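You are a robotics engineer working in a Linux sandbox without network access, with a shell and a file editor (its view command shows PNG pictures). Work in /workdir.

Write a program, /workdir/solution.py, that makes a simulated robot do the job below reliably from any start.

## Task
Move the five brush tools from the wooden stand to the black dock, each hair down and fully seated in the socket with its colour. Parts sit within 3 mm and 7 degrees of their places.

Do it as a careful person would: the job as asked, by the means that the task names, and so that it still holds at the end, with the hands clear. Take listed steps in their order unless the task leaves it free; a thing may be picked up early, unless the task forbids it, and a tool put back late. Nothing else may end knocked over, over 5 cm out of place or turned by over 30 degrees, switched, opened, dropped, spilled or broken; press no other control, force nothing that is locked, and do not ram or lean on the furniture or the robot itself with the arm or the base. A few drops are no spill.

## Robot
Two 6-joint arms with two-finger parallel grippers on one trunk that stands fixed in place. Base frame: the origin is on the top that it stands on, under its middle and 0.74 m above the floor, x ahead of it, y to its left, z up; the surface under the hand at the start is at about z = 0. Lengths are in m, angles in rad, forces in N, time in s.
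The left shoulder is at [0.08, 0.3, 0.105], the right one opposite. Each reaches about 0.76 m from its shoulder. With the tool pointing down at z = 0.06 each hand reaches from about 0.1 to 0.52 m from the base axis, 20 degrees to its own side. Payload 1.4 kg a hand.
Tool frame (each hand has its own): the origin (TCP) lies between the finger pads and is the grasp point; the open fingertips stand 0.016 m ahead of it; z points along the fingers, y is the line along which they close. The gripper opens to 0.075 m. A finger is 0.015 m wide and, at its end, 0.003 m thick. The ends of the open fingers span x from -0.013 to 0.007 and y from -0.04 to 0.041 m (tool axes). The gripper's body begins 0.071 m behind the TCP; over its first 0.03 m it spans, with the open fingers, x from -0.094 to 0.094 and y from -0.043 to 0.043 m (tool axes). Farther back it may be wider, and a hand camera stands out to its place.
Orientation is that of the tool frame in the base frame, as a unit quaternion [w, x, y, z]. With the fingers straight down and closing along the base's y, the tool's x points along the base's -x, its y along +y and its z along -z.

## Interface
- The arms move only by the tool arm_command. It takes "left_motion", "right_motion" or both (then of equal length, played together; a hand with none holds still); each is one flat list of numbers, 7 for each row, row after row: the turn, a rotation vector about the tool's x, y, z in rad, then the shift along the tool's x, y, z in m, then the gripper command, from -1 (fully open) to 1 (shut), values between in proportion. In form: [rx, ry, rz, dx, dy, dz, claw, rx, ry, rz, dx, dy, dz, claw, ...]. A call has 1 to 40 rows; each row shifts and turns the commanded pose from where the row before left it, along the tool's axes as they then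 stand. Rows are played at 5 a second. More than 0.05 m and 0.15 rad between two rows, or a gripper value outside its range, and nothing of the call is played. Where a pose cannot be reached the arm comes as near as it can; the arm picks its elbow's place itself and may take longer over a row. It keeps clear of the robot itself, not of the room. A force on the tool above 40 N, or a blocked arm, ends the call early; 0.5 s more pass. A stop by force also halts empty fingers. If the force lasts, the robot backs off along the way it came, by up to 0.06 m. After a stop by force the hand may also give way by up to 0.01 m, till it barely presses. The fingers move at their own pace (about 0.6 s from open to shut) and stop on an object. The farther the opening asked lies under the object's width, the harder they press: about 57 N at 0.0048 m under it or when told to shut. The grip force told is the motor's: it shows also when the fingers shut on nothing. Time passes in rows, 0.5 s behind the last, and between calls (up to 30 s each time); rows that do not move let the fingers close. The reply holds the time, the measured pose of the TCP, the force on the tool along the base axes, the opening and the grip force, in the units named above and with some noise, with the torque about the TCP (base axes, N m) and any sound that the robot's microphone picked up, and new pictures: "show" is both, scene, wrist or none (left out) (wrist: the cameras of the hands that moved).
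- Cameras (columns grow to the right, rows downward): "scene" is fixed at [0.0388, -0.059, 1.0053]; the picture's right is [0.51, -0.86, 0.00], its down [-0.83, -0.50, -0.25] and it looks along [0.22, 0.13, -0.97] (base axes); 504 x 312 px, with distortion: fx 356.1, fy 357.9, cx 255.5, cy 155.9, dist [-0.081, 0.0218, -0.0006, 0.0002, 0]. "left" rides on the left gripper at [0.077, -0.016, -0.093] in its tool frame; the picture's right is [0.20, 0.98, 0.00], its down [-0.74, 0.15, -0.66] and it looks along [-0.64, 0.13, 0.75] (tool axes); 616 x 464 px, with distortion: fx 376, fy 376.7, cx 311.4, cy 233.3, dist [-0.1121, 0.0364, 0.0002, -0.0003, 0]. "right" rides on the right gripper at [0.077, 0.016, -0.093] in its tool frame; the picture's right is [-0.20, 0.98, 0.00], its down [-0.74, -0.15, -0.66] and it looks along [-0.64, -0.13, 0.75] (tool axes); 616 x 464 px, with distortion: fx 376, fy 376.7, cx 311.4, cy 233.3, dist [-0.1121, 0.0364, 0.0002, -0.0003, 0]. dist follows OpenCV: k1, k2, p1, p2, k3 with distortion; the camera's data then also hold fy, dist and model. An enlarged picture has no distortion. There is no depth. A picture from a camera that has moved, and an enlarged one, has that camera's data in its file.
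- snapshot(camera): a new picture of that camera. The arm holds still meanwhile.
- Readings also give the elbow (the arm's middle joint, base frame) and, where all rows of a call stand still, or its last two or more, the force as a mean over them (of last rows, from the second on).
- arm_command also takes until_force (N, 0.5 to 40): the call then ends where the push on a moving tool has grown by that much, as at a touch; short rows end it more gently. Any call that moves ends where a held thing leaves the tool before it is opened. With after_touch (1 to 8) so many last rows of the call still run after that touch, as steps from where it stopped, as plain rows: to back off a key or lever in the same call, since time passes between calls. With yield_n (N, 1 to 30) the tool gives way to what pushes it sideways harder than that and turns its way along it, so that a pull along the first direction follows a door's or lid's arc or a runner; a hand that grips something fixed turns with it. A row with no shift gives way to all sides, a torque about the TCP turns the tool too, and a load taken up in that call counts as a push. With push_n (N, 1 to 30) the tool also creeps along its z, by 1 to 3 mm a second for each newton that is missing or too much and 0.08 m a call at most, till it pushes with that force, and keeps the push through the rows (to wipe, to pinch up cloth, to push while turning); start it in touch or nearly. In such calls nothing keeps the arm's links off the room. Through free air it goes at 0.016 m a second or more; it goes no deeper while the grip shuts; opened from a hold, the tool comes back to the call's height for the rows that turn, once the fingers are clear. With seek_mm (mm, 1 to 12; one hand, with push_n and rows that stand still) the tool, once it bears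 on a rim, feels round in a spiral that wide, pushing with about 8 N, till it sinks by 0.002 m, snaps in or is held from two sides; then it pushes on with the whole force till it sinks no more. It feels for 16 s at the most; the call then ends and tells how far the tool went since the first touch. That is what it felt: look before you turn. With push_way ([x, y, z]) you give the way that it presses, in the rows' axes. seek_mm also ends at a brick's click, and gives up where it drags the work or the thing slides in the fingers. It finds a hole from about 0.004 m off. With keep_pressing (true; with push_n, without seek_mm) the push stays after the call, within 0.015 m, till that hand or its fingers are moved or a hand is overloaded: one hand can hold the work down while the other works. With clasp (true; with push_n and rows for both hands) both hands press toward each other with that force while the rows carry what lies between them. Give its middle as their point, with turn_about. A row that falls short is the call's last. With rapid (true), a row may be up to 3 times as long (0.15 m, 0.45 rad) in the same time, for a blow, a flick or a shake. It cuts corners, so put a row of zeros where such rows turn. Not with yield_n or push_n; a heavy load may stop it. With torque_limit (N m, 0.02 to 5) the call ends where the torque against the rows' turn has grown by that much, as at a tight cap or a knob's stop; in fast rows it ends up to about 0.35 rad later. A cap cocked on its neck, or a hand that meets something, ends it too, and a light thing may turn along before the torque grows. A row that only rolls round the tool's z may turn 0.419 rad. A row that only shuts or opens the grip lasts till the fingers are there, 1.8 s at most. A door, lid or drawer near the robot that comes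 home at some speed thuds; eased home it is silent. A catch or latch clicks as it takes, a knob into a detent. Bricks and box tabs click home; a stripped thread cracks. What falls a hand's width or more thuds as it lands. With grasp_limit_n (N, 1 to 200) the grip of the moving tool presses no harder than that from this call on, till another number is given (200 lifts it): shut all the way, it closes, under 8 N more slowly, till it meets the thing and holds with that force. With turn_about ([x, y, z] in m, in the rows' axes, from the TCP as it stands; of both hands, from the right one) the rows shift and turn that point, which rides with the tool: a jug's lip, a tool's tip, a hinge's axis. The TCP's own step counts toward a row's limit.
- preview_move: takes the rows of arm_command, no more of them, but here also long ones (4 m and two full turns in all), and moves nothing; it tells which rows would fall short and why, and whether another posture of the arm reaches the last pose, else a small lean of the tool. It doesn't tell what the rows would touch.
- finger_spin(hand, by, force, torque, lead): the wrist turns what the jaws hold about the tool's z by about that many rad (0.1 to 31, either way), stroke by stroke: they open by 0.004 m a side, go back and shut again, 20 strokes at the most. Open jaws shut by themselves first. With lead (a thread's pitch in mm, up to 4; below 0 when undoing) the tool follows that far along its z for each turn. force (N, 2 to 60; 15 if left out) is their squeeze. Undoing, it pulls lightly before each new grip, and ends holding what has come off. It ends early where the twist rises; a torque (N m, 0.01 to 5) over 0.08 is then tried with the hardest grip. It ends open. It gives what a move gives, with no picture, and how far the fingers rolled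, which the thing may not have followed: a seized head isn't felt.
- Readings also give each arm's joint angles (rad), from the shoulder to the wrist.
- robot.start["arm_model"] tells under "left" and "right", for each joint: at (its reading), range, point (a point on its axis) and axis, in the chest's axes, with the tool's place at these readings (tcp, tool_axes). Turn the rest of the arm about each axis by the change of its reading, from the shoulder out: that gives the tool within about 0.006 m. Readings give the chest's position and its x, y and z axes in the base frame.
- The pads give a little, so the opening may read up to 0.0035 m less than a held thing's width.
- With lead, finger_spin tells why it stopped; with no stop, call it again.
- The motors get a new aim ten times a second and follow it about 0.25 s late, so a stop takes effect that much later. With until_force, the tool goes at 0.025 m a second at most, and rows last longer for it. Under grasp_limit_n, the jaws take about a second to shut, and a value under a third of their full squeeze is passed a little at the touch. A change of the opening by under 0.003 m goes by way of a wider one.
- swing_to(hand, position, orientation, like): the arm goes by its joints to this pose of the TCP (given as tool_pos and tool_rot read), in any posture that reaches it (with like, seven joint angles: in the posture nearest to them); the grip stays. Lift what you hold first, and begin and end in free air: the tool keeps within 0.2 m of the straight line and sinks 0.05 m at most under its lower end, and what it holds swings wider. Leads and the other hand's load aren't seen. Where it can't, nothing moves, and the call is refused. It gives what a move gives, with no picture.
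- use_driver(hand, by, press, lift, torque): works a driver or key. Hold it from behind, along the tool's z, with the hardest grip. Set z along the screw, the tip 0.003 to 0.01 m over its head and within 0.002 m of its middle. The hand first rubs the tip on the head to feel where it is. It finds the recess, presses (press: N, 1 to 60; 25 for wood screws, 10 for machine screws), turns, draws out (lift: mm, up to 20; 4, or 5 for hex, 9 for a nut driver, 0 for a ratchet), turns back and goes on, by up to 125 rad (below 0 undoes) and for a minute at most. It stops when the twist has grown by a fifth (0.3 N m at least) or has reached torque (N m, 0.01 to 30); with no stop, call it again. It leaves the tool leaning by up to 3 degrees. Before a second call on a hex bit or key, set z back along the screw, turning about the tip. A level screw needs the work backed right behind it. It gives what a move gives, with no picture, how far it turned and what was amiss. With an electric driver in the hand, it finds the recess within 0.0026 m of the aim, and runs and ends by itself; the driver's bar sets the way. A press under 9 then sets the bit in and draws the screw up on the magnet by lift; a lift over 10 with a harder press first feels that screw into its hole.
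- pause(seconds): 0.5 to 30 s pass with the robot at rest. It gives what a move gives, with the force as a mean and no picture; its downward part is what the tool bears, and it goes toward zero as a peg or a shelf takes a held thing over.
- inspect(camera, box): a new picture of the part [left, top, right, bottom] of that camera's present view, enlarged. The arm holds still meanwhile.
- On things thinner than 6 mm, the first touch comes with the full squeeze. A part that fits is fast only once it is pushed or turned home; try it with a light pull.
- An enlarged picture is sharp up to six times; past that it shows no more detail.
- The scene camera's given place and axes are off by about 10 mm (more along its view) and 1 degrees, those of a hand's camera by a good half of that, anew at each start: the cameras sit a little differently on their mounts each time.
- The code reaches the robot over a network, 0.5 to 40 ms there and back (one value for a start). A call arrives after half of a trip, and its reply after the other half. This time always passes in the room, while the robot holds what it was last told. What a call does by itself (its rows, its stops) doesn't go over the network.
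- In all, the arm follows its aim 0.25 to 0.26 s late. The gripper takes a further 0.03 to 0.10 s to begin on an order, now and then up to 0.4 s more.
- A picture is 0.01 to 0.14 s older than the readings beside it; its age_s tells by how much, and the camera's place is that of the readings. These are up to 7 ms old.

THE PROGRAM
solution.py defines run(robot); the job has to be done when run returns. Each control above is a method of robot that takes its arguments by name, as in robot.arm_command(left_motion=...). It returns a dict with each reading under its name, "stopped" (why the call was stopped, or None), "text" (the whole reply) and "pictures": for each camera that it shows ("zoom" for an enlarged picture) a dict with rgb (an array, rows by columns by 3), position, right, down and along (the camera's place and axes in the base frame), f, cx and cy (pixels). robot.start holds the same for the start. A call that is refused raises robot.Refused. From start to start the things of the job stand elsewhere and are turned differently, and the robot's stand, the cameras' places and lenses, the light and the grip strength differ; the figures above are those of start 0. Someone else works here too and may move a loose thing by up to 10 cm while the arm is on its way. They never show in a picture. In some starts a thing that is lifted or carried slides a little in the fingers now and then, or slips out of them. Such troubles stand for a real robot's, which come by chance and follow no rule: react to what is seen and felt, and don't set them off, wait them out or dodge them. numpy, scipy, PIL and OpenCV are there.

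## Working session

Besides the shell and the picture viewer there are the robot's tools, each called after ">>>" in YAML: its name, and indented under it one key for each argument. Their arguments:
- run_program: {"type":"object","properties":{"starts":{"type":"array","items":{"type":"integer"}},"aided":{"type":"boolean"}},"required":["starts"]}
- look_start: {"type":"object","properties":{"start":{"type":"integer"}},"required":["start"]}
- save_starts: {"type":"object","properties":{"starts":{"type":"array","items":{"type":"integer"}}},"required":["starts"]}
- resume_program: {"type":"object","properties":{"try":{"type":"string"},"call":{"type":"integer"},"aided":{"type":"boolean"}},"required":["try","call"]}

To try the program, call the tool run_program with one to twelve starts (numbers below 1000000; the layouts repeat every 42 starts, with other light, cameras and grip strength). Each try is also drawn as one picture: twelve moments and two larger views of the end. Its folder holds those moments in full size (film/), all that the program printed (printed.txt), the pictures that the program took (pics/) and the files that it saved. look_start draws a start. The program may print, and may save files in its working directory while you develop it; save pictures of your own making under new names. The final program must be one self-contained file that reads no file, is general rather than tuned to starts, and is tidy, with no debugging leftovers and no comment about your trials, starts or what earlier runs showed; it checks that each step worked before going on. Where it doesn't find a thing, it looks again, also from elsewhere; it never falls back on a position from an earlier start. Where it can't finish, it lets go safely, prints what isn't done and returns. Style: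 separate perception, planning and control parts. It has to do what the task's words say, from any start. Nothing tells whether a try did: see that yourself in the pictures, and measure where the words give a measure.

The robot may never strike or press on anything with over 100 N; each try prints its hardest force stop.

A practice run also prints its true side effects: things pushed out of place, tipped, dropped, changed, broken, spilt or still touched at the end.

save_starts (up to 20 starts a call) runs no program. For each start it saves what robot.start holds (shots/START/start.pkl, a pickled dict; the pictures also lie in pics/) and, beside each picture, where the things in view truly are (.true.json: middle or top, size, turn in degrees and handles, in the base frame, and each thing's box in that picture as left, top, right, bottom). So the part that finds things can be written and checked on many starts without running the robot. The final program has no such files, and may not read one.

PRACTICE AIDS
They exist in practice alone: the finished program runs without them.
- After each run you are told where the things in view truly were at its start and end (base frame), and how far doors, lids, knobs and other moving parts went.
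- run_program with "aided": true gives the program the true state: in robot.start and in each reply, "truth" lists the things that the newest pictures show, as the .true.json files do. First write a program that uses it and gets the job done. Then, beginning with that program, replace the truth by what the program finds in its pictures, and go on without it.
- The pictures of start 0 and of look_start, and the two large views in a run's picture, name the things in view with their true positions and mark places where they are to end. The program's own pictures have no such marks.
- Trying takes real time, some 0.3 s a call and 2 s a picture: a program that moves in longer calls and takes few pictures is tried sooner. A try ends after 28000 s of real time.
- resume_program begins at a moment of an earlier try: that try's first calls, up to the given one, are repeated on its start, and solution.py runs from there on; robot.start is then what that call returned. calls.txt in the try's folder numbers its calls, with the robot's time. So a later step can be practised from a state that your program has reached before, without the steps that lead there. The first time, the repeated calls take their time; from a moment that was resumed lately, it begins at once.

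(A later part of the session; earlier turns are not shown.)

```bash
cd /workdir/src; cat j_job.py
```

```text
# ---------------------------------------------------------------- control: the job

MOST_STEPS = 80
MOST_SETBACKS = 10  # in a row
MOST_EFFORTS = 15  # to recover one brush
PATIENCE = 5  # efforts after which the other brushes go first; a fruitless search counts as many


class Job:
    """Takes the brushes one by one to their sockets, planning anew after every move and every setback."""

    def __init__(self, robot):
        self.arms = {side: Arm(robot, side) for side in MOUNTS}
        self.world = World({side: arm.kinematics for side, arm in self.arms.items()})
        self.lookout = Lookout(self.arms, self.world)
        self.barred, self.stance = [], None
        self.efforts = dict.fromkeys(COLOURS, 0)
        self.setbacks, self.checked = 0, False

    def planner(self):
        return Planner(self.world, {side: arm.mount for side, arm in self.arms.items()}, self.barred)

    def grasp(self, arm, colour, block, grip):
        """Lowers the open fingers around a block and shuts them on it."""
        arm.approach(over_seat(arm.kinematics, block, grip, 0.0), 0.001)
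        self.world.unproven.add(colour)
        arm.take_hold(colour, block, grip_width(grip_across(grip)))
        del self.world.seats[colour]

    def come_to(self, arm, colour, grip):
        """Brings the open hand close over a brush in its seat. Returns the brush's pose as seen from there."""
        seat = self.world.seats[colour]
        self.stance = seat[:2], arm.side, grip_across(grip)
        arm.set_opening(grip_width(grip_across(grip)) + 2 * GRIP_ROOM)
        arm.travel(before_seat(arm.kinematics, self.world.seat_pose(seat), grip, 0.06))
        block = self.lookout.sight_block(arm, colour)
        height = min(0.08, arm.pose[2, 3] - TOP - GRIP_HEIGHT)
        above, around = (over_seat(arm.kinematics, block, grip, step) for step in (height, 0.025))
        arm.follow([above])
        arm.approach(around, 0.002)
        return self.lookout.sight_block(arm, colour)

    def over(self, arm, seat, height, shift=(0, 0)):
        """The tool's pose for the brush in the hand over a seat, or shifted from there along the seat's axes."""
        pose = over_seat(arm.kinematics, self.world.seat_pose(seat) @ frame(place=(*shift, 0)), inverse(arm.load), height)
        if pose is None:
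            raise Setback(f"the {seat.fixture} is out of reach")
        return pose

    def thread(self, arm, seat):
        """Brings the brush's hair and shaft down through the opening. Where they meet the rim, it tries beside."""
        neighbours = self.world.boxes(seat.fixture)
        arm.travel(before_seat(arm.kinematics, self.world.seat_pose(seat), inverse(arm.load), HOVER + 0.004, neighbours))
        for shift in ((0, 0), (0, 0), (0, 0.003), (0, -0.003), (0.005, 0), (-0.005, 0)):
            self.lookout.sight(arm, seat.fixture)
            way = [self.over(arm, seat, height, share * np.array(shift))
                   for height, share in ((HOVER - 0.003, 1), (0.06, 1), (0.045, 1), (0.03, 0), (ENTRY, 0))]
            arm.follow(way[:1])
            arm.settle(way[0], arm.tip, 0.0015)
            if arm.feel_along(way[1:]):
                return
            arm.rise(HOVER)
        raise Setback(f"the {arm.colour} brush does not find the opening")

    def push_home(self, arm, seat):
        """Lowers the tenon into the opening. Where it meets the rim, it tries a little ahead and behind."""
        for shift in (0, 0, 0.0025, -0.0025, 0):
            if arm.height < ENTRY - 0.003:
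                arm.rise(ENTRY + 0.002)
            self.lookout.sight(arm, seat.fixture)
            pose = self.over(arm, seat, ENTRY)
            arm.settle(shifted(pose, shift * heading_of(pose)), moved(arm.load, (0, 0, -TENON[2])))
            arm.play(straight(arm.command, raised(arm.command, -ENTRY - 0.002), 0.004), until_force=TOUCH)
            if arm.height < 0.002:
                break
            if arm.height > ENTRY:
                raise Setback("something is in the hand's way")

    def leave_seated(self, arm, seat):
        """Pushes the brush home, lets go and looks at it; if it stands askew, it is gripped and seated again."""
        colour = arm.colour
        for _ in range(3):
            self.push_home(arm, seat)
            grip, self.world.seats[colour] = inverse(arm.load), seat
            arm.let_go(arm.opening + 2 * GRIP_ROOM)
            arm.rise(0.03)
            block = self.lookout.sight_block(arm, colour)
            if colour not in self.world.unproven:
                return
            self.grasp(arm, colour, block, grip)
        raise Setback(f"the {colour} brush does not stay seated")

    def place(self, arm, seat):
        self.stance = seat[:2], arm.side, grip_across(inverse(arm.load))
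        self.thread(arm, seat)
        self.leave_seated(arm, seat)

    def carry(self, move):
        self.checked, arm = False, self.lookout.take(move.side)
        self.grasp(arm, move.colour, self.come_to(arm, move.colour, move.grip), move.grip)
        arm.rise(HOVER)
        self.place(arm, move.target)

    def prove(self, colour, planner):
        """Looks closely at a brush that has got into its socket unseen, and seats it anew if it needs that."""
        self.efforts[colour] += 3
        if move := planner.visit(colour):
            arm = self.lookout.take(move.side)
            block = self.come_to(arm, colour, move.grip)
            if colour in self.world.unproven:
                self.grasp(arm, colour, block, move.grip)
                self.leave_seated(arm, move.target)

    def gather(self, arm, colour, hold, way_out):
        """Picks up a brush that lies about. If its head is hidden, the fingers are given more room."""
        brush, seen = self.world.loose[colour], False
        arm.travel(backed(brush @ hold.grip, APPROACH))
        for distance in (0.035, 0.0):
            sighted = self.lookout.sight_loose(arm, colour, brush)
            if sighted is not None:
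                brush, seen = sighted, True
            arm.set_opening(hold.width + (2 if seen else 4) * GRIP_ROOM)
            arm.approach(backed(brush @ hold.grip, distance), 0.0015)
        arm.take_hold(colour, brush, hold.width)
        del self.world.loose[colour]
        if not arm.feel_along(straight(arm.pose, shifted(arm.pose, way_out)), TUG):
            raise Setback(f"the {colour} brush is caught on something")
        arm.retreat()

    def recover(self, colour, planner):
        """Searches for a brush that is in no seat and picks it up, if a hand can get at it."""
        self.efforts[colour] += 1
        self.world.unproven.add(colour)
        if self.lookout.find_loose(colour):
            rescue, brush = Rescue(planner, colour), self.world.loose[colour]
            for side, hold in rescue.choices(brush, self.efforts[colour]):
                arm = self.lookout.take(side)
                arm.work_fingers(hold.width + 3 * GRIP_ROOM)
                if arm.can_come(brush @ hold.grip, APPROACH):
                    self.checked, self.stance = False, rescue.stance(side, hold)
                    self.gather(arm, colour, hold, rescue.way_out(brush, hold))
                    return
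        self.efforts[colour] += PATIENCE

    def lay_down(self, arm, planner):
        """Lays the brush in the hand on a clear part of the table."""
        brush = Rescue(planner, arm.colour).clearing(arm.side, Hold("as held", inverse(arm.load), arm.opening, 0.0))
        if brush is None:
            raise Setback(f"there is no room for the {arm.colour} brush")
        pose = raised(brush @ inverse(arm.load), -0.006)
        if not arm.head_for(pose) and arm.pose[2, 3] > pose[2, 3] + 0.01:
            if math.dist(arm.pose[:2, 3], pose[:2, 3]) > 0.04:
                raise Setback("something is in the hand's way")
            arm.feel_along(straight(arm.pose, pose))
        self.world.loose[arm.colour] = brush
        arm.let_go(arm.opening + 3 * GRIP_ROOM)
        arm.retreat()

    def set_down(self, arm, planner):
        """Puts the brush in the hand into the best seat that its grip allows, else or after many setbacks on the table."""
        seat = planner.refuge(arm.colour, arm.side, inverse(arm.load), -0.01)[1]
        if seat is None or self.setbacks >= MOST_SETBACKS / 2:
            self.lay_down(arm, planner)
        else:
            self.place(arm, seat)

    def step(self):
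        """Does what is next to do. Returns False if nothing is left that can be done."""
        for fixture in sorted(self.lookout.unsure, reverse=True):
            self.lookout.survey(fixture)
        planner = self.planner()
        holding = [side for side, arm in self.arms.items() if arm.load is not None]
        hopeful = [colour for colour in COLOURS if self.efforts[colour] < MOST_EFFORTS]
        lost = [colour for colour in hopeful if colour in self.lookout.missing()]
        fallen = [colour for colour in lost if colour in self.world.loose and self.efforts[colour] < PATIENCE]
        doubtful = [colour for colour in hopeful if colour in self.world.unproven and self.world.is_home(colour)]
        if holding:
            self.set_down(self.lookout.take(holding[0]), planner)
        elif fallen:
            self.recover(fallen[0], planner)
        elif move := planner.next_move():
            self.carry(move)
        elif not self.checked:
            self.checked = True
            self.lookout.unsure.update(("dock", "stand") if self.lookout.missing() else ("dock",))
        elif lost:
            self.recover(lost[0], planner)
        elif doubtful:
            self.prove(doubtful[0], planner)
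        else:
            return False
        return True

    def take_back(self, setback):
        """Notes a setback and takes the hands up and out of whatever they are at."""
        print(f"Trying again: {setback}")
        self.barred.append(self.stance)
        if isinstance(setback, Slip):
            self.world.loose[setback.colour] = frame(place=(*setback.place[:2], 0))
        if isinstance(setback, (Slip, Bump)):
            self.lookout.unsure.update(("dock", "stand"))
        for arm in self.arms.values():
            with contextlib.suppress(Setback):
                arm.retreat()

    def finish(self):
        """Empties the hands, takes them clear and tells how far the job got."""
        for side, arm in self.arms.items():
            with contextlib.suppress(Setback):
                if arm.load is not None:
                    self.lay_down(self.lookout.take(side), self.planner())
        for arm in self.arms.values():
            with contextlib.suppress(Setback):
                arm.park()
        left = [colour for colour in COLOURS if colour in self.world.unproven or not self.world.is_home(colour)]
        print(f"Not seated in the dock: {', '.join(left)}" if left else "All five brushes are seated in their sockets.")

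    def work(self):
        for _ in range(MOST_STEPS):
            try:
                if self.setbacks == MOST_SETBACKS or not self.step():
                    break
                self.setbacks = 0
            except Setback as setback:
                self.setbacks += 1
                self.take_back(setback)
        self.finish()


def run(robot):
    Job(robot).work()
```

```bash
cd /workdir/src; cat d_lost.py f_rescue.py
```

```text
# ---------------------------------------------------------------- perception: finding a loose brush

HEAD_MIDDLE = np.array([0, 0, 0.014])


class Patch:
    """A patch of one colour in a picture, which may be the head of a brush."""

    HEAD = [Box(None, 2 * box.half, box.pose[:3, 3], 0.001) for box in head_shape("any").boxes]

    def __init__(self, picture, mask, others):
        self.picture, self.others = picture, others
        left, top, width, height = cv2.boundingRect(np.uint8(mask))
        middle, side = np.array([left + width / 2, top + height / 2]), 0.75 * max(width, height)
        pixels = middle + side * np.array(list(itertools.product(np.linspace(-1, 1, 22), repeat=2)))
        pixels = pixels[picture.shows(pixels)]
        self.rays, self.filled = picture.rays(pixels), sampled(np.float32(mask), pixels[None])[0]
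        self.ray = picture.rays(np.argwhere(mask).mean(axis=0)[None, ::-1])[0]
        self.depths = np.min([box.entry(picture.eye, picture.eye + self.rays) for box in others], axis=0)

    def at_height(self, heights):
        return self.picture.eye + np.multiply.outer((heights - self.picture.eye[2]) / self.ray[2], self.ray)

    def miss(self, point):
        """How far the patch's ray passes from a point."""
        return np.linalg.norm(np.cross(point - self.picture.eye, self.ray))

    def head_entry(self, rots, middles, points):
        eyes, points = ((places - middles[:, None]) @ rots + HEAD_MIDDLE for places in (self.picture.eye, points))
        return np.minimum(*(box.entry(eyes, points) for box in self.HEAD))

    def thin_parts(self, rots, middles):
        """How clearly the shaft and the knob of each brush stand out where they are not hidden."""
        eye = self.picture.eye
        heights = np.r_[np.linspace(-0.05, -0.018, 6), 0.037, 0.039] - HEAD_MIDDLE[2]
        points = middles[:, None] + heights[:, None] * rots[:, None, :, 2]
        across = np.cross(rots[:, :, 2], middles - eye)[:, None]
        across = across / np.linalg.norm(across, axis=2, keepdims=True) * np.where(heights > 0, KNOB * 1.3, SHAFT)[:, None]
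        on, left, right = (sampled(self.picture.rgb, self.picture.project(points + side * across)) for side in (0, -1, 1))
        contrast = np.minimum(np.linalg.norm(on - left, axis=2), np.linalg.norm(on - right, axis=2))
        entry = np.min([self.head_entry(rots, middles, points), *(box.entry(eye, points) for box in self.others)], axis=0)
        shown = self.picture.shows(self.picture.project(points)) & (entry > 1)
        return np.where(shown, ramp(contrast, 0.03, 0.15), 0.35).mean(axis=1)

    def scores(self, rots, middles):
        """How well brushes that are turned so and have their heads about there explain the patch."""
        eye = self.picture.eye
        covered = self.head_entry(rots, middles, eye + self.rays) < self.depths
        shifts = np.average(self.rays, 0, self.filled) - covered @ self.rays / np.maximum(covered.sum(axis=1, keepdims=True), 1)
        shifts = np.clip(shifts * np.linalg.norm(middles - eye, axis=1, keepdims=True), -0.008, 0.008)
        covered = self.head_entry(rots, middles + shifts, eye + self.rays) < self.depths
        overlap = covered @ self.filled / np.maximum(covered, self.filled).sum(axis=1)
        return overlap + 0.2 * self.thin_parts(rots, middles + shifts) - (shifts ** 2).sum(axis=1) / 0.03 ** 2


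def crossing(patches):
    """The point that lies nearest to the rays of all patches."""
    across = [np.eye(3) - np.outer(patch.ray, patch.ray) for patch in patches]
    return np.linalg.solve(sum(across), sum(part @ patch.picture.eye for part, patch in zip(across, patches)))


def may_be_one(patches):
    """Whether patches seen from different sides may show the same thing on or over the table."""
    if np.ptp([patch.ray for patch in patches], axis=0).max() < 0.15:
        return False
    point = crossing(patches)
    return -0.01 < point[2] < 0.17 and all(patch.miss(point) < 0.012 for patch in patches)


def oddness(rots, middles):
    """What speaks against poses of a brush: hair in the table, a slant on it, or hair up on a fixture."""
    slopes, heights = rots[:, 2, 2], middles[:, 2]
    sunk = np.maximum((BRUSH_DROP + HEAD_MIDDLE[2]) * slopes - heights - 0.005, 0)
    return 10 * sunk + 0.04 * ramp(np.abs(slopes), 0.03, 0.2) * (heights < 0.035) + 0.1 * ramp(slopes, -0.1, -0.4) * (heights > 0.05)


def laid_flat(brush, sight):
    """The brush lying flat on the table or a fixture if it nearly does, which may shift it along the line of sight."""
    axis, middle = np.abs(brush[2, :2]).argmax(), moved(brush, BLOCK_MIDDLE)
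    up, height = brush[:3, axis] * np.sign(brush[2, axis]), wrapped(middle[2] - BLOCK[axis] / 2, TOP)
    if up[2] < 0.96 or abs(height) > 0.02:
        return brush
    return shifted(turned(brush, Rotation.align_vectors([(0, 0, 1)], [up])[0].as_rotvec(), middle), -sight * height / sight[2])


def fit_brush(patches):
    """The score and the pose of the brush that best explains patches seen from one side or from several."""
    random, rots = np.random.default_rng(0), Rotation.random(1500, 0).as_matrix()
    middles = np.tile(crossing(patches), (1500, 1)) if patches[1:] else patches[0].at_height(np.linspace(0.014, 0.13, 1500))
    for share in (1.0, 0.7, 0.5, 0.3, 0.15, 0.1):
        scores = np.mean([patch.scores(rots, middles) for patch in patches], axis=0) - oddness(rots, middles)
        best = np.argsort(-scores)[:round(50 * share)].repeat(round(9 / share))
        pose = frame(rots[best[0]], middles[best[0]] - rots[best[0]] @ HEAD_MIDDLE)
        steps = random.normal(size=(len(best), 6)) * np.repeat((0.15, 0.003), 3) * share
        rots, middles = Rotation.from_rotvec(steps[:, :3]).as_matrix() @ rots[best], middles[best] + steps[:, 3:]
    return scores.max(), laid_flat(pose, sum(patch.ray for patch in patches))


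def opened(mask):
    """The mask without its specks and slivers."""
    return cv2.morphologyEx(np.uint8(mask), cv2.MORPH_OPEN, np.ones((3, 3)))


def patches_in(picture, colour, labels, others):
    """The patches of a colour that have about the size of a brush's head. Labels are boxes to pass over."""
    _, parts = cv2.connectedComponents(opened(picture.maps[colour] > 0.5))
    picture = picture.copy()
    for box in labels:
        picture.hide(box.corners())
    parts *= opened((parts > 0) & (picture.hidden == 0))
    patches = []
    for index in np.flatnonzero(np.bincount(parts.ravel())[1:] > 150) + 1:
        patch = Patch(picture, parts == index, others)
        distance = (picture.eye[2] - BLOCK[1] / 2) / max(1e-3, -patch.ray[2])
        if distance < 0.7 and 0.022 < math.sqrt((parts == index).sum()) * distance / picture.focal[0] < 0.12:
            patches.append(patch)
    return patches


def locate_loose(picture, colour, guess, others):
    """A loose brush close to the camera. One that lies flat has little room to be tilted or raised."""
    tilt, height = (0.03, 0.003) if abs(guess[2, 2]) < 0.04 else (0.12, 0.008)
    doubt = covariance_of(tilt, tilt, 0.1, 0.007, 0.007, height)
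    return locate_fixture(picture, head_shape(colour), guess, others, doubt, frame(place=moved(guess, BLOCK_MIDDLE)))
# ---------------------------------------------------------------- planning: brushes that lie about

APPROACH = 0.08
FERRULE = np.array([0, 0, -0.031])
SPINE = np.linspace((0, 0, -BRUSH_DROP), (0, 0, KNOB_TOP), 12)
DETOUR_COST = 2.5
MOST_CHOICES = 60
BODY_BAND = 0.022  # so far inside its boxes the robot may still let a hand come
CLEAR_TO = 0.32  # the table is free of other things than the fixtures up to this x

# A way to take hold of a loose brush: the tool in the brush's frame, and the width between the pads.
Hold = namedtuple("Hold", "kind grip width cost")


def loose_holds():
    """Holds on the block, which may be shallow or out of square, and on the ferrule from any side."""
    for heading, tilt, roll in itertools.product(np.radians(np.arange(0, 360, 15)), np.radians(np.arange(-130, 131, 10)),
                                                 np.radians(np.arange(-40, 41, 20))):
        askew, hand = abs(wrapped(heading, math.pi / 2)), hand_pose((0, 0, 0), heading, tilt) @ upright((0, 0, 0), roll)
        if askew < 0.3:
            for kind, back, cost in (("deep", 0.009, 0.0), ("shallow", 0.017, 0.6)):
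                width = np.abs(hand[:3, 1]) @ BLOCK
                yield Hold(kind, backed(shifted(hand, BLOCK_MIDDLE), back), width, cost + 2 * askew + 4 * abs(roll))
        if abs(math.cos(tilt)) < 0.6:
            grip, width = backed(shifted(hand, FERRULE), 0.008), SHAFT + 0.02 * abs(roll)
            fingers = np.vstack([np.linspace(*finger_corners(side, width)[:2], 12) for side in (-1, 1)])
            if all(box.distance(moved(grip, fingers)).min() > 0.005 for box in head_shape("any").boxes):
                yield Hold("ferrule", grip, width, 0.7 + 4 * abs(roll))


def lying_poses(slope):
    """A brush that rests on the table with its middle over the origin, on each of its sides and turned all ways."""
    for quarter, yaw in itertools.product(range(4), np.radians(np.arange(0, 360, 30))):
        rot = Rotation.from_euler("zyz", (quarter * math.pi / 2, math.pi / 2 - slope, yaw)).as_matrix()
        x, y, _ = -rot @ SPINE.mean(axis=0)
        yield frame(rot, (x, y, max(BLOCK[quarter % 2] / 2, SHAFT / 2 + BRUSH_DROP * math.sin(slope))))


class Rescue:
    """Plans how a loose brush gets into a seat: at once, or after it is laid down where it is easier to take."""

    def __init__(self, planner, colour):
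        self.planner, self.world, self.colour = planner, planner.world, colour
        self.solids, self.robot = self.world.solids() + self.world.loose_boxes(colour), self.world.robot_boxes()
        self.holds = list(itertools.product(planner.mounts, loose_holds()))
        self.seating = [(side, hold) for side, hold in self.holds if hold.cost < 0.01 and can_seat(hold.grip)]
        self.hands, self.refuges = {}, {}

    def stance(self, side, hold):
        """What the holds that would fail in the same way have in common."""
        return self.colour, side, hold.kind, round(tilt_of(hold.grip) / 0.6)

    def access(self, side, brush, hold):
        """What it costs to bring the open hand around a brush and away again."""
        kinematics, tool = self.world.kinematics[side], brush @ hold.grip
        if tool[2, 2] > -0.3:
            return np.inf
        way = [backed(tool, share * APPROACH) for share in (0, 0.5, 1)]
        margin = min(kinematics.margin(pose) for pose in way)
        if margin < 0.04:
            return np.inf
        if (side, hold.width) not in self.hands:
            self.hands[side, hold.width] = hand_spheres(self.planner.mounts[side], hold.width + 2 * GRIP_ROOM)
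        middles, radii = self.hands[side, hold.width]
        middles = np.array([[*moved(pose, middles), kinematics.lean_motor(pose)] for pose in way])
        radii = np.append(radii, 0.05)
        room = min((box.distance(middles) - radii).min() for box in self.solids)
        body = np.min([box.distance(middles) - radii for box in self.robot], axis=(0, 1))
        if room < -0.005 or body.min() < -BODY_BAND or body[0] < -0.005 or (TABLE.distance(middles) < radii).any():
            return np.inf
        beyond = (middles[..., 0] + radii - 0.35 * middles[..., 2]).max() - max(CLEAR_TO, brush[0, 3])
        across = -tool[1, 3] * np.sign(kinematics.base[1])
        excesses = np.maximum((0.16 - margin, beyond, -body.min(), tool[2, 2] + 0.5, across - 0.28), 0)
        cost = excesses @ (2, 40, 400, 20, 100) + 2.0 * ramp(room, 0.012, -0.005) ** 2
        return cost + hold.cost + (1 + tool[2, 2]) + 1.5 * self.planner.barred.count(self.stance(side, hold))

    def direct(self, brush):
        """Cost, side and hold of the best way to take a brush and seat it with that same hold."""
        options = [(np.inf, None, None)]
        for index, (side, hold) in enumerate(self.seating):
            cost = self.access(side, brush, hold)
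            if cost < np.inf:
                if index not in self.refuges:
                    self.refuges[index] = self.planner.refuge(self.colour, side, hold.grip, 0.06)[0]
                options.append((cost + self.refuges[index], side, hold))
        return min(options, key=lambda option: option[0])

    def choices(self, brush, effort):
        """The sides and holds to take a loose brush with, best first. Laying it down costs more with every effort."""
        options = [(effort * DETOUR_COST + self.access(side, brush, hold), side, hold) for side, hold in self.holds]
        options = sorted([self.direct(brush), *options], key=lambda option: option[0])[:MOST_CHOICES]
        return [(side, hold) for cost, side, hold in options if cost < np.inf]

    def is_clear(self, brush):
        return all(box.distance(moved(brush, SPINE)).min() > 0.04 for box in self.solids + self.robot)

    def clearing(self, side, hold):
        """The pose in which to lay a held brush on the open table so that it is best taken again, or None."""
        places = list(itertools.product(np.linspace(0.1, 0.3, 6), np.linspace(-0.4, 0.36, 20)))
        for height, slope in itertools.product((0.003, 0.01, 0.04), (0.0, 0.4, 0.8)):
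            lying = [shifted(brush, (x, y, height)) for brush in lying_poses(slope) for x, y in places]
            costs = [(self.access(side, brush, hold), brush) for brush in lying]
            options = [(cost + min(10.0, self.direct(brush)[0]), brush) for cost, brush in costs
                       if cost < np.inf and self.is_clear(brush)]
            if options:
                return min(options, key=lambda option: option[0])[1]
        return None

    def way_out(self, brush, hold):
        """The shift along its own shaft that draws a brush out of a hole or out from under a fixture."""
        way = brush[:3, 2] * (-1 if hold.kind == "ferrule" else 1)
        way[2] = max(way[2], 0.02)
        for distance in np.arange(0, 0.085, 0.01):
            if all(box.distance(moved(brush, SPINE) + distance * way).min() > 0 for box in self.solids[:2]):
                break
        return distance * way
```

```bash
cd /workdir/src; cat i_lookout.py; cat ../dev/sheet.py; ls ../runs/056_start5045/pics | head -300 | tr '\n' ' ' | sed 's/\.json//g' | cut -c1-2500
```

```text
# ---------------------------------------------------------------- control: looking

OTHER = {"left": "right", "right": "left", "stand": "dock", "dock": "stand"}
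LEAST_SCORE = 0.2
SURE_FIXTURE = 0.56
SURE_BLOCK = 0.4
LEAST_EDGES = 40
LIKELY_LOOSE = 0.94
SURE_LOOSE = 1.02
MOST_EXAMINED = 12


class Lookout:
    """Points the hands' cameras at things and keeps the world up to date."""

    def __init__(self, arms, world):
        self.arms, self.world = arms, world
        self.unsure = {"dock", "stand"}

    def take(self, side):
        """The arm of that side, with the other one out of its way."""
        self.arms[OTHER[side]].park()
        return self.arms[side]

    def missing(self):
        held = [arm.colour for arm in self.arms.values()]
        return [colour for colour in COLOURS if colour not in self.world.seats and colour not in held]

    def look_at(self, side, points, choice, others=()):
        """A picture of the points from the best viewpoint, or from one of the next best; None if there is none."""
        arm = self.arms[side]
        pose = next(itertools.islice(viewpoints(arm.kinematics, arm.view(), points, arm.tip, others), choice, None), None)
        if pose is None:
            return None
        if arm.load is None:
            arm.set_opening(FULL_OPENING)
        self.take(side).travel(pose)
        return arm.picture()

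    def obstacles(self, arm, fixture):
        """What may hide parts of a fixture from a hand's camera."""
        held = [] if arm.load is None else brush_shape(arm.colour).placed(arm.pose @ arm.load).boxes
        return held + self.world.boxes(OTHER[fixture]) + self.world.loose_boxes()

    def take_in(self, arm, picture, fixture, fit):
        """Updates the world and the arm's pose by a sighting, and moves the picture's camera to match."""
        tool = self.world.take_in(arm.side, arm.joints, fixture, inverse(arm.pose) @ fit.pose)
        arm.correction = tool @ inverse(arm.pose) @ arm.correction
        picture.pose = tool @ arm.mount

    def sight(self, arm, fixture):
        """Looks at a fixture whose place is about known, and at the brush in the hand."""
        picture, world = arm.picture(), self.world
        if arm.load is not None:
            brush = locate_held(picture, arm.colour, arm.pose, arm.pose @ arm.load, world.boxes(fixture))
            arm.load = inverse(arm.pose) @ brush
        shape, guess, others = world.shape(fixture), world.pose(fixture), self.obstacles(arm, fixture)
        if len(expected_edges(picture, shape.placed(guess), others).points) < LEAST_EDGES:
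            return picture
        fit = locate_fixture(picture, shape, guess, others, world.doubt(arm.side, arm.joints, fixture), arm.pose)
        if not is_sure(fit, SURE_FIXTURE):
            self.unsure.add(fixture)
            raise Setback(f"the {fixture} is not where it was")
        self.take_in(arm, picture, fixture, fit)
        return picture

    def sight_block(self, arm, colour):
        """The pose of a brush that the hand is close to and that should be in its seat."""
        world, seat = self.world, self.world.seats[colour]
        doubt = ASKEW if colour in world.unproven else SEATED
        picture = self.sight(arm, seat.fixture)
        fit = locate_block(picture, colour, world.seat_pose(seat), world.boxes(seat.fixture, colour), doubt)
        if not is_sure(fit, SURE_BLOCK):
            self.unsure.add(seat.fixture)
            raise Setback(f"the {colour} brush is not where it was")
        if seat.fixture == "stand":
            world.seats[colour] = seat._replace(yaw=yaw_of(inverse(world.pose("stand")) @ fit.pose))
        if fit.pose[2, 3] - TOP < 0.002 and lean_of(fit.pose) < 0.06:
            world.unproven.discard(colour)
        return fit.pose

    def search(self, picture, fixture):
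        """Where on the table a picture shows the fixture, or None."""
        if picture is None:
            return None
        if fixture in self.world.found:
            yaws = yaw_of(self.world.pose(fixture)) + np.radians(np.arange(-80, 80, 2))
        else:
            yaws = np.radians(np.arange(-180, 180 if fixture == "stand" else 0, 2))
        score, pose = search_table(picture, self.world.shape(fixture), yaws)
        return pose if score > LEAST_SCORE else None

    def clues(self, fixture):
        """Places where the fixture may be: where it was, then where views over the whole table show it.

        Each comes with whether it is exact, as the known place of the screwed-down dock is.
        """
        sides = ["left", "right"]
        if fixture in self.world.found:
            yield self.world.pose(fixture), fixture == "dock"
        elif OTHER[fixture] in self.world.found and self.world.pose(OTHER[fixture])[1, 3] > 0:
            sides.reverse()
        for choice, side in itertools.product(range(3), sides):
            pose = self.search(self.look_at(side, half_table(self.arms[side].kinematics), choice), fixture)
            if pose is not None:
                yield pose, False

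    def survey(self, fixture):
        """Finds a fixture and the brushes in it. A brush that shows from no side counts as missing."""
        world = self.world
        colours = world.colours_in(fixture) + self.missing()
        expected = set(colours if fixture == "stand" else world.colours_in(fixture))
        for guess, exact in self.clues(fixture):
            readings = []
            for choice in range(3):
                side = "left" if guess[1, 3] > 0 else "right"
                picture = self.look_at(side, fixture_points(fixture, guess), choice)
                guess = guess if exact else self.search(picture, fixture)
                if picture is None or guess is None:
                    break
                blocks = self.read(self.arms[side], picture, fixture, guess, colours)
                readings += [] if blocks is None else [blocks]
                if readings and expected <= set().union(*readings):
                    break
            if readings:
                world.seats = {colour: seat for colour, seat in world.seats.items() if seat.fixture != fixture}
                world.seats.update({colour: Seat(fixture, *place) for blocks in readings for colour, place in blocks.items()})
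                world.loose = {colour: pose for colour, pose in world.loose.items() if colour not in world.seats}
                self.unsure.discard(fixture)
                return
        raise Setback(f"the {fixture} is not to be found")

    def read(self, arm, picture, fixture, guess, colours):
        """Takes in the fixture that a picture shows near the guess. Returns its brushes, or None if it is unclear."""
        world, others = self.world, self.obstacles(arm, fixture)
        pose, labels = locate_fixture(picture, world.shape(fixture), guess, others).pose, world.labels
        if fixture == "dock" and fixture not in world.found:
            labels = read_labels(picture, pose, others)
            if labels is None:
                return None
        bare = stand_shape() if fixture == "stand" else dock_shape(labels)
        fit, blocks = read_fixture(picture, fixture, bare, pose, colours, others)
        if not is_sure(fit, SURE_FIXTURE):
            return None
        world.labels = labels
        if fixture not in world.found:
            world.put(fixture, fit.pose)
        self.take_in(arm, picture, fixture, fit)
        return blocks

    def patches(self, colour, points, choice):
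        """Looks at the points, and gives the score, brush pose and patch of all that may be the brush, best first."""
        others = self.world.boxes("stand") + self.world.boxes("dock")
        picture = self.look_at("left" if points[:, 1].mean() > 0 else "right", points, choice, others)
        patches = [] if picture is None else patches_in(picture, colour, self.world.label_boxes(colour), others)
        return sorted(((*fit_brush([patch]), patch) for patch in patches), key=lambda option: -option[0])

    def examine(self, colour, first, place):
        """The pose of the brush that a patch belongs to, told by looks from other sides; None if it is no brush."""
        patches, score, pose = [first], 0.0, None
        for look in looks_around(place, 0.04):
            patches += [patch for own, _, patch in self.patches(colour, *look) if own > 0.85 and may_be_one([*patches, patch])][:1]
            if len(patches) > 1:
                score, pose = fit_brush(patches)
            if len(patches) > 2 and score > SURE_LOOSE:
                break
        return pose if score > (SURE_LOOSE if len(patches) < 3 else LIKELY_LOOSE) else None

    def find_loose(self, colour):
        """Searches the table for a brush, beginning where it was last. Returns whether it was found."""
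        start, examined = self.world.loose.get(colour, self.world.pose("stand"))[:3, 3], []
        for look in looks_over_table(start):
            for score, guess, patch in self.patches(colour, *look):
                place = moved(guess, HEAD_MIDDLE)
                if score > LIKELY_LOOSE and len(examined) < MOST_EXAMINED and all(patch.miss(old) > 0.025 for old in examined):
                    examined.append(place)
                    pose = self.examine(colour, patch, place)
                    if pose is not None:
                        self.world.loose[colour] = pose
                        return True
        return False

    def sight_loose(self, arm, colour, guess):
        """The pose of a loose brush that the hand is close to; None if its head is hidden from here."""
        picture, others = arm.picture(), self.world.boxes("stand") + self.world.boxes("dock")
        if len(expected_edges(picture, head_shape(colour).placed(guess), others).points) < LEAST_EDGES / 2:
            return None
        fit = locate_loose(picture, colour, guess, others)
        if not is_sure(fit, SURE_BLOCK):
            raise Setback(f"the {colour} brush does not lie where it seemed to")
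        return fit.pose
import cv2,numpy as np,sys
run,out,cols,*ns=sys.argv[1:];cols=int(cols);ims=[]
for n in ns:
    im=cv2.resize(cv2.imread(f"{run}/pics/{n[:-1]}_{'left' if n[-1]=='l' else 'right'}.png"),(308,232),interpolation=cv2.INTER_AREA);cv2.putText(im,n,(4,16),0,0.55,(0,255,255),2);ims.append(im)
while len(ims)%cols: ims.append(0*ims[0])
cv2.imwrite(out,np.vstack([np.hstack(ims[i:i+cols]) for i in range(0,len(ims),cols)]))
000_left 000_left.png 000_right 000_right.png 000_scene 000_scene.png 004_left 004_left.png 006_left 006_left.png 011_right 011_right.png 013_right 013_right.png 016_right 016_right.png 020_right 020_right.png 028_right 028_right.png 032_right 032_right.png 040_right 040_right.png 043_right 043_right.png 047_right 047_right.png 055_right 055_right.png 059_right 059_right.png 066_right 066_right.png 069_right 069_right.png 072_right 072_right.png 081_right 081_right.png 084_right 084_right.png 093_right 093_right.png 096_right 096_right.png 099_right 099_right.png 110_left 110_left.png 114_left 114_left.png 116_left 116_left.png 120_right 120_right.png 122_right 122_right.png 125_right 125_right.png 127_right 127_right.png 130_right 130_right.png 136_right 136_right.png 139_right 139_right.png 144_right 144_right.png 147_right 147_right.png 149_right 149_right.png 155_right 155_right.png 158_right 158_right.png 168_left 168_left.png 172_left 172_left.png 174_left 174_left.png 178_right 178_right.png 180_right 180_right.png 183_right 183_right.png 185_right 185_right.png 187_right 187_right.png 189_right 189_right.png 192_right 192_right.png 194_right 194_right.png 196_right 196_right.png 198_right 198_right.png 202_left 202_left.png 204_left 204_left.png 207_left 207_left.png 210_left 210_left.png 212_left 212_left.png 214_left 214_left.png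 216_left 216_left.png 219_left 219_left.png 221_left 221_left.png 224_left 224_left.png 228_right 228_right.png 231_right 231_right.png 236_left 236_left.png 239_left 239_left.png 241_left 241_left.png 245_right 245_right.png 247_right 247_right.png 250_right 250_right.png 254_right 254_right.png 256_right 256_right.png 260_left 260_left.png 262_left 262_left.png 266_right 266_right.png 268_right 268_right.png 271_right 271_right.png 275_left 275_left.png 277_left 277_left.png 280_left 280_left.png 282_left 282_left.png 284_left 284_left.png 288_right 288_right.png 290_right 290_right.png 292_right 292_right.png 294_right 294_right.png 297_left 297_left.png 300_left 300_left.png 302_left 302_left.png 304_left 304_left.png 306_left 306_left.png 308_left 308_left.png 310_left 310_left.png 314_left 314_left.png 316_left 316_left.png 318_left 318_left.png 321_right 321_right.png 325_right 325_right.png 334_right 334_right.png 339_right 339_right.png 349_right 349_right.png 352_left 352_left.png 355_left 355_left.png 357_left 357_left.png 361_right 361_right.png 363_right 363_right.png 365_right 365_right.png 367_right 367_ri
```

```bash
cd /workdir; python dev/sheet.py runs/056_start5045 tmp/v.png 4 099r 125r 127r 130r 136r 139r 144r 147r 149r 155r 158r 178r 180r 183r 185r 187r 189r 192r 194r 196r
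```

```text
(no output)
```

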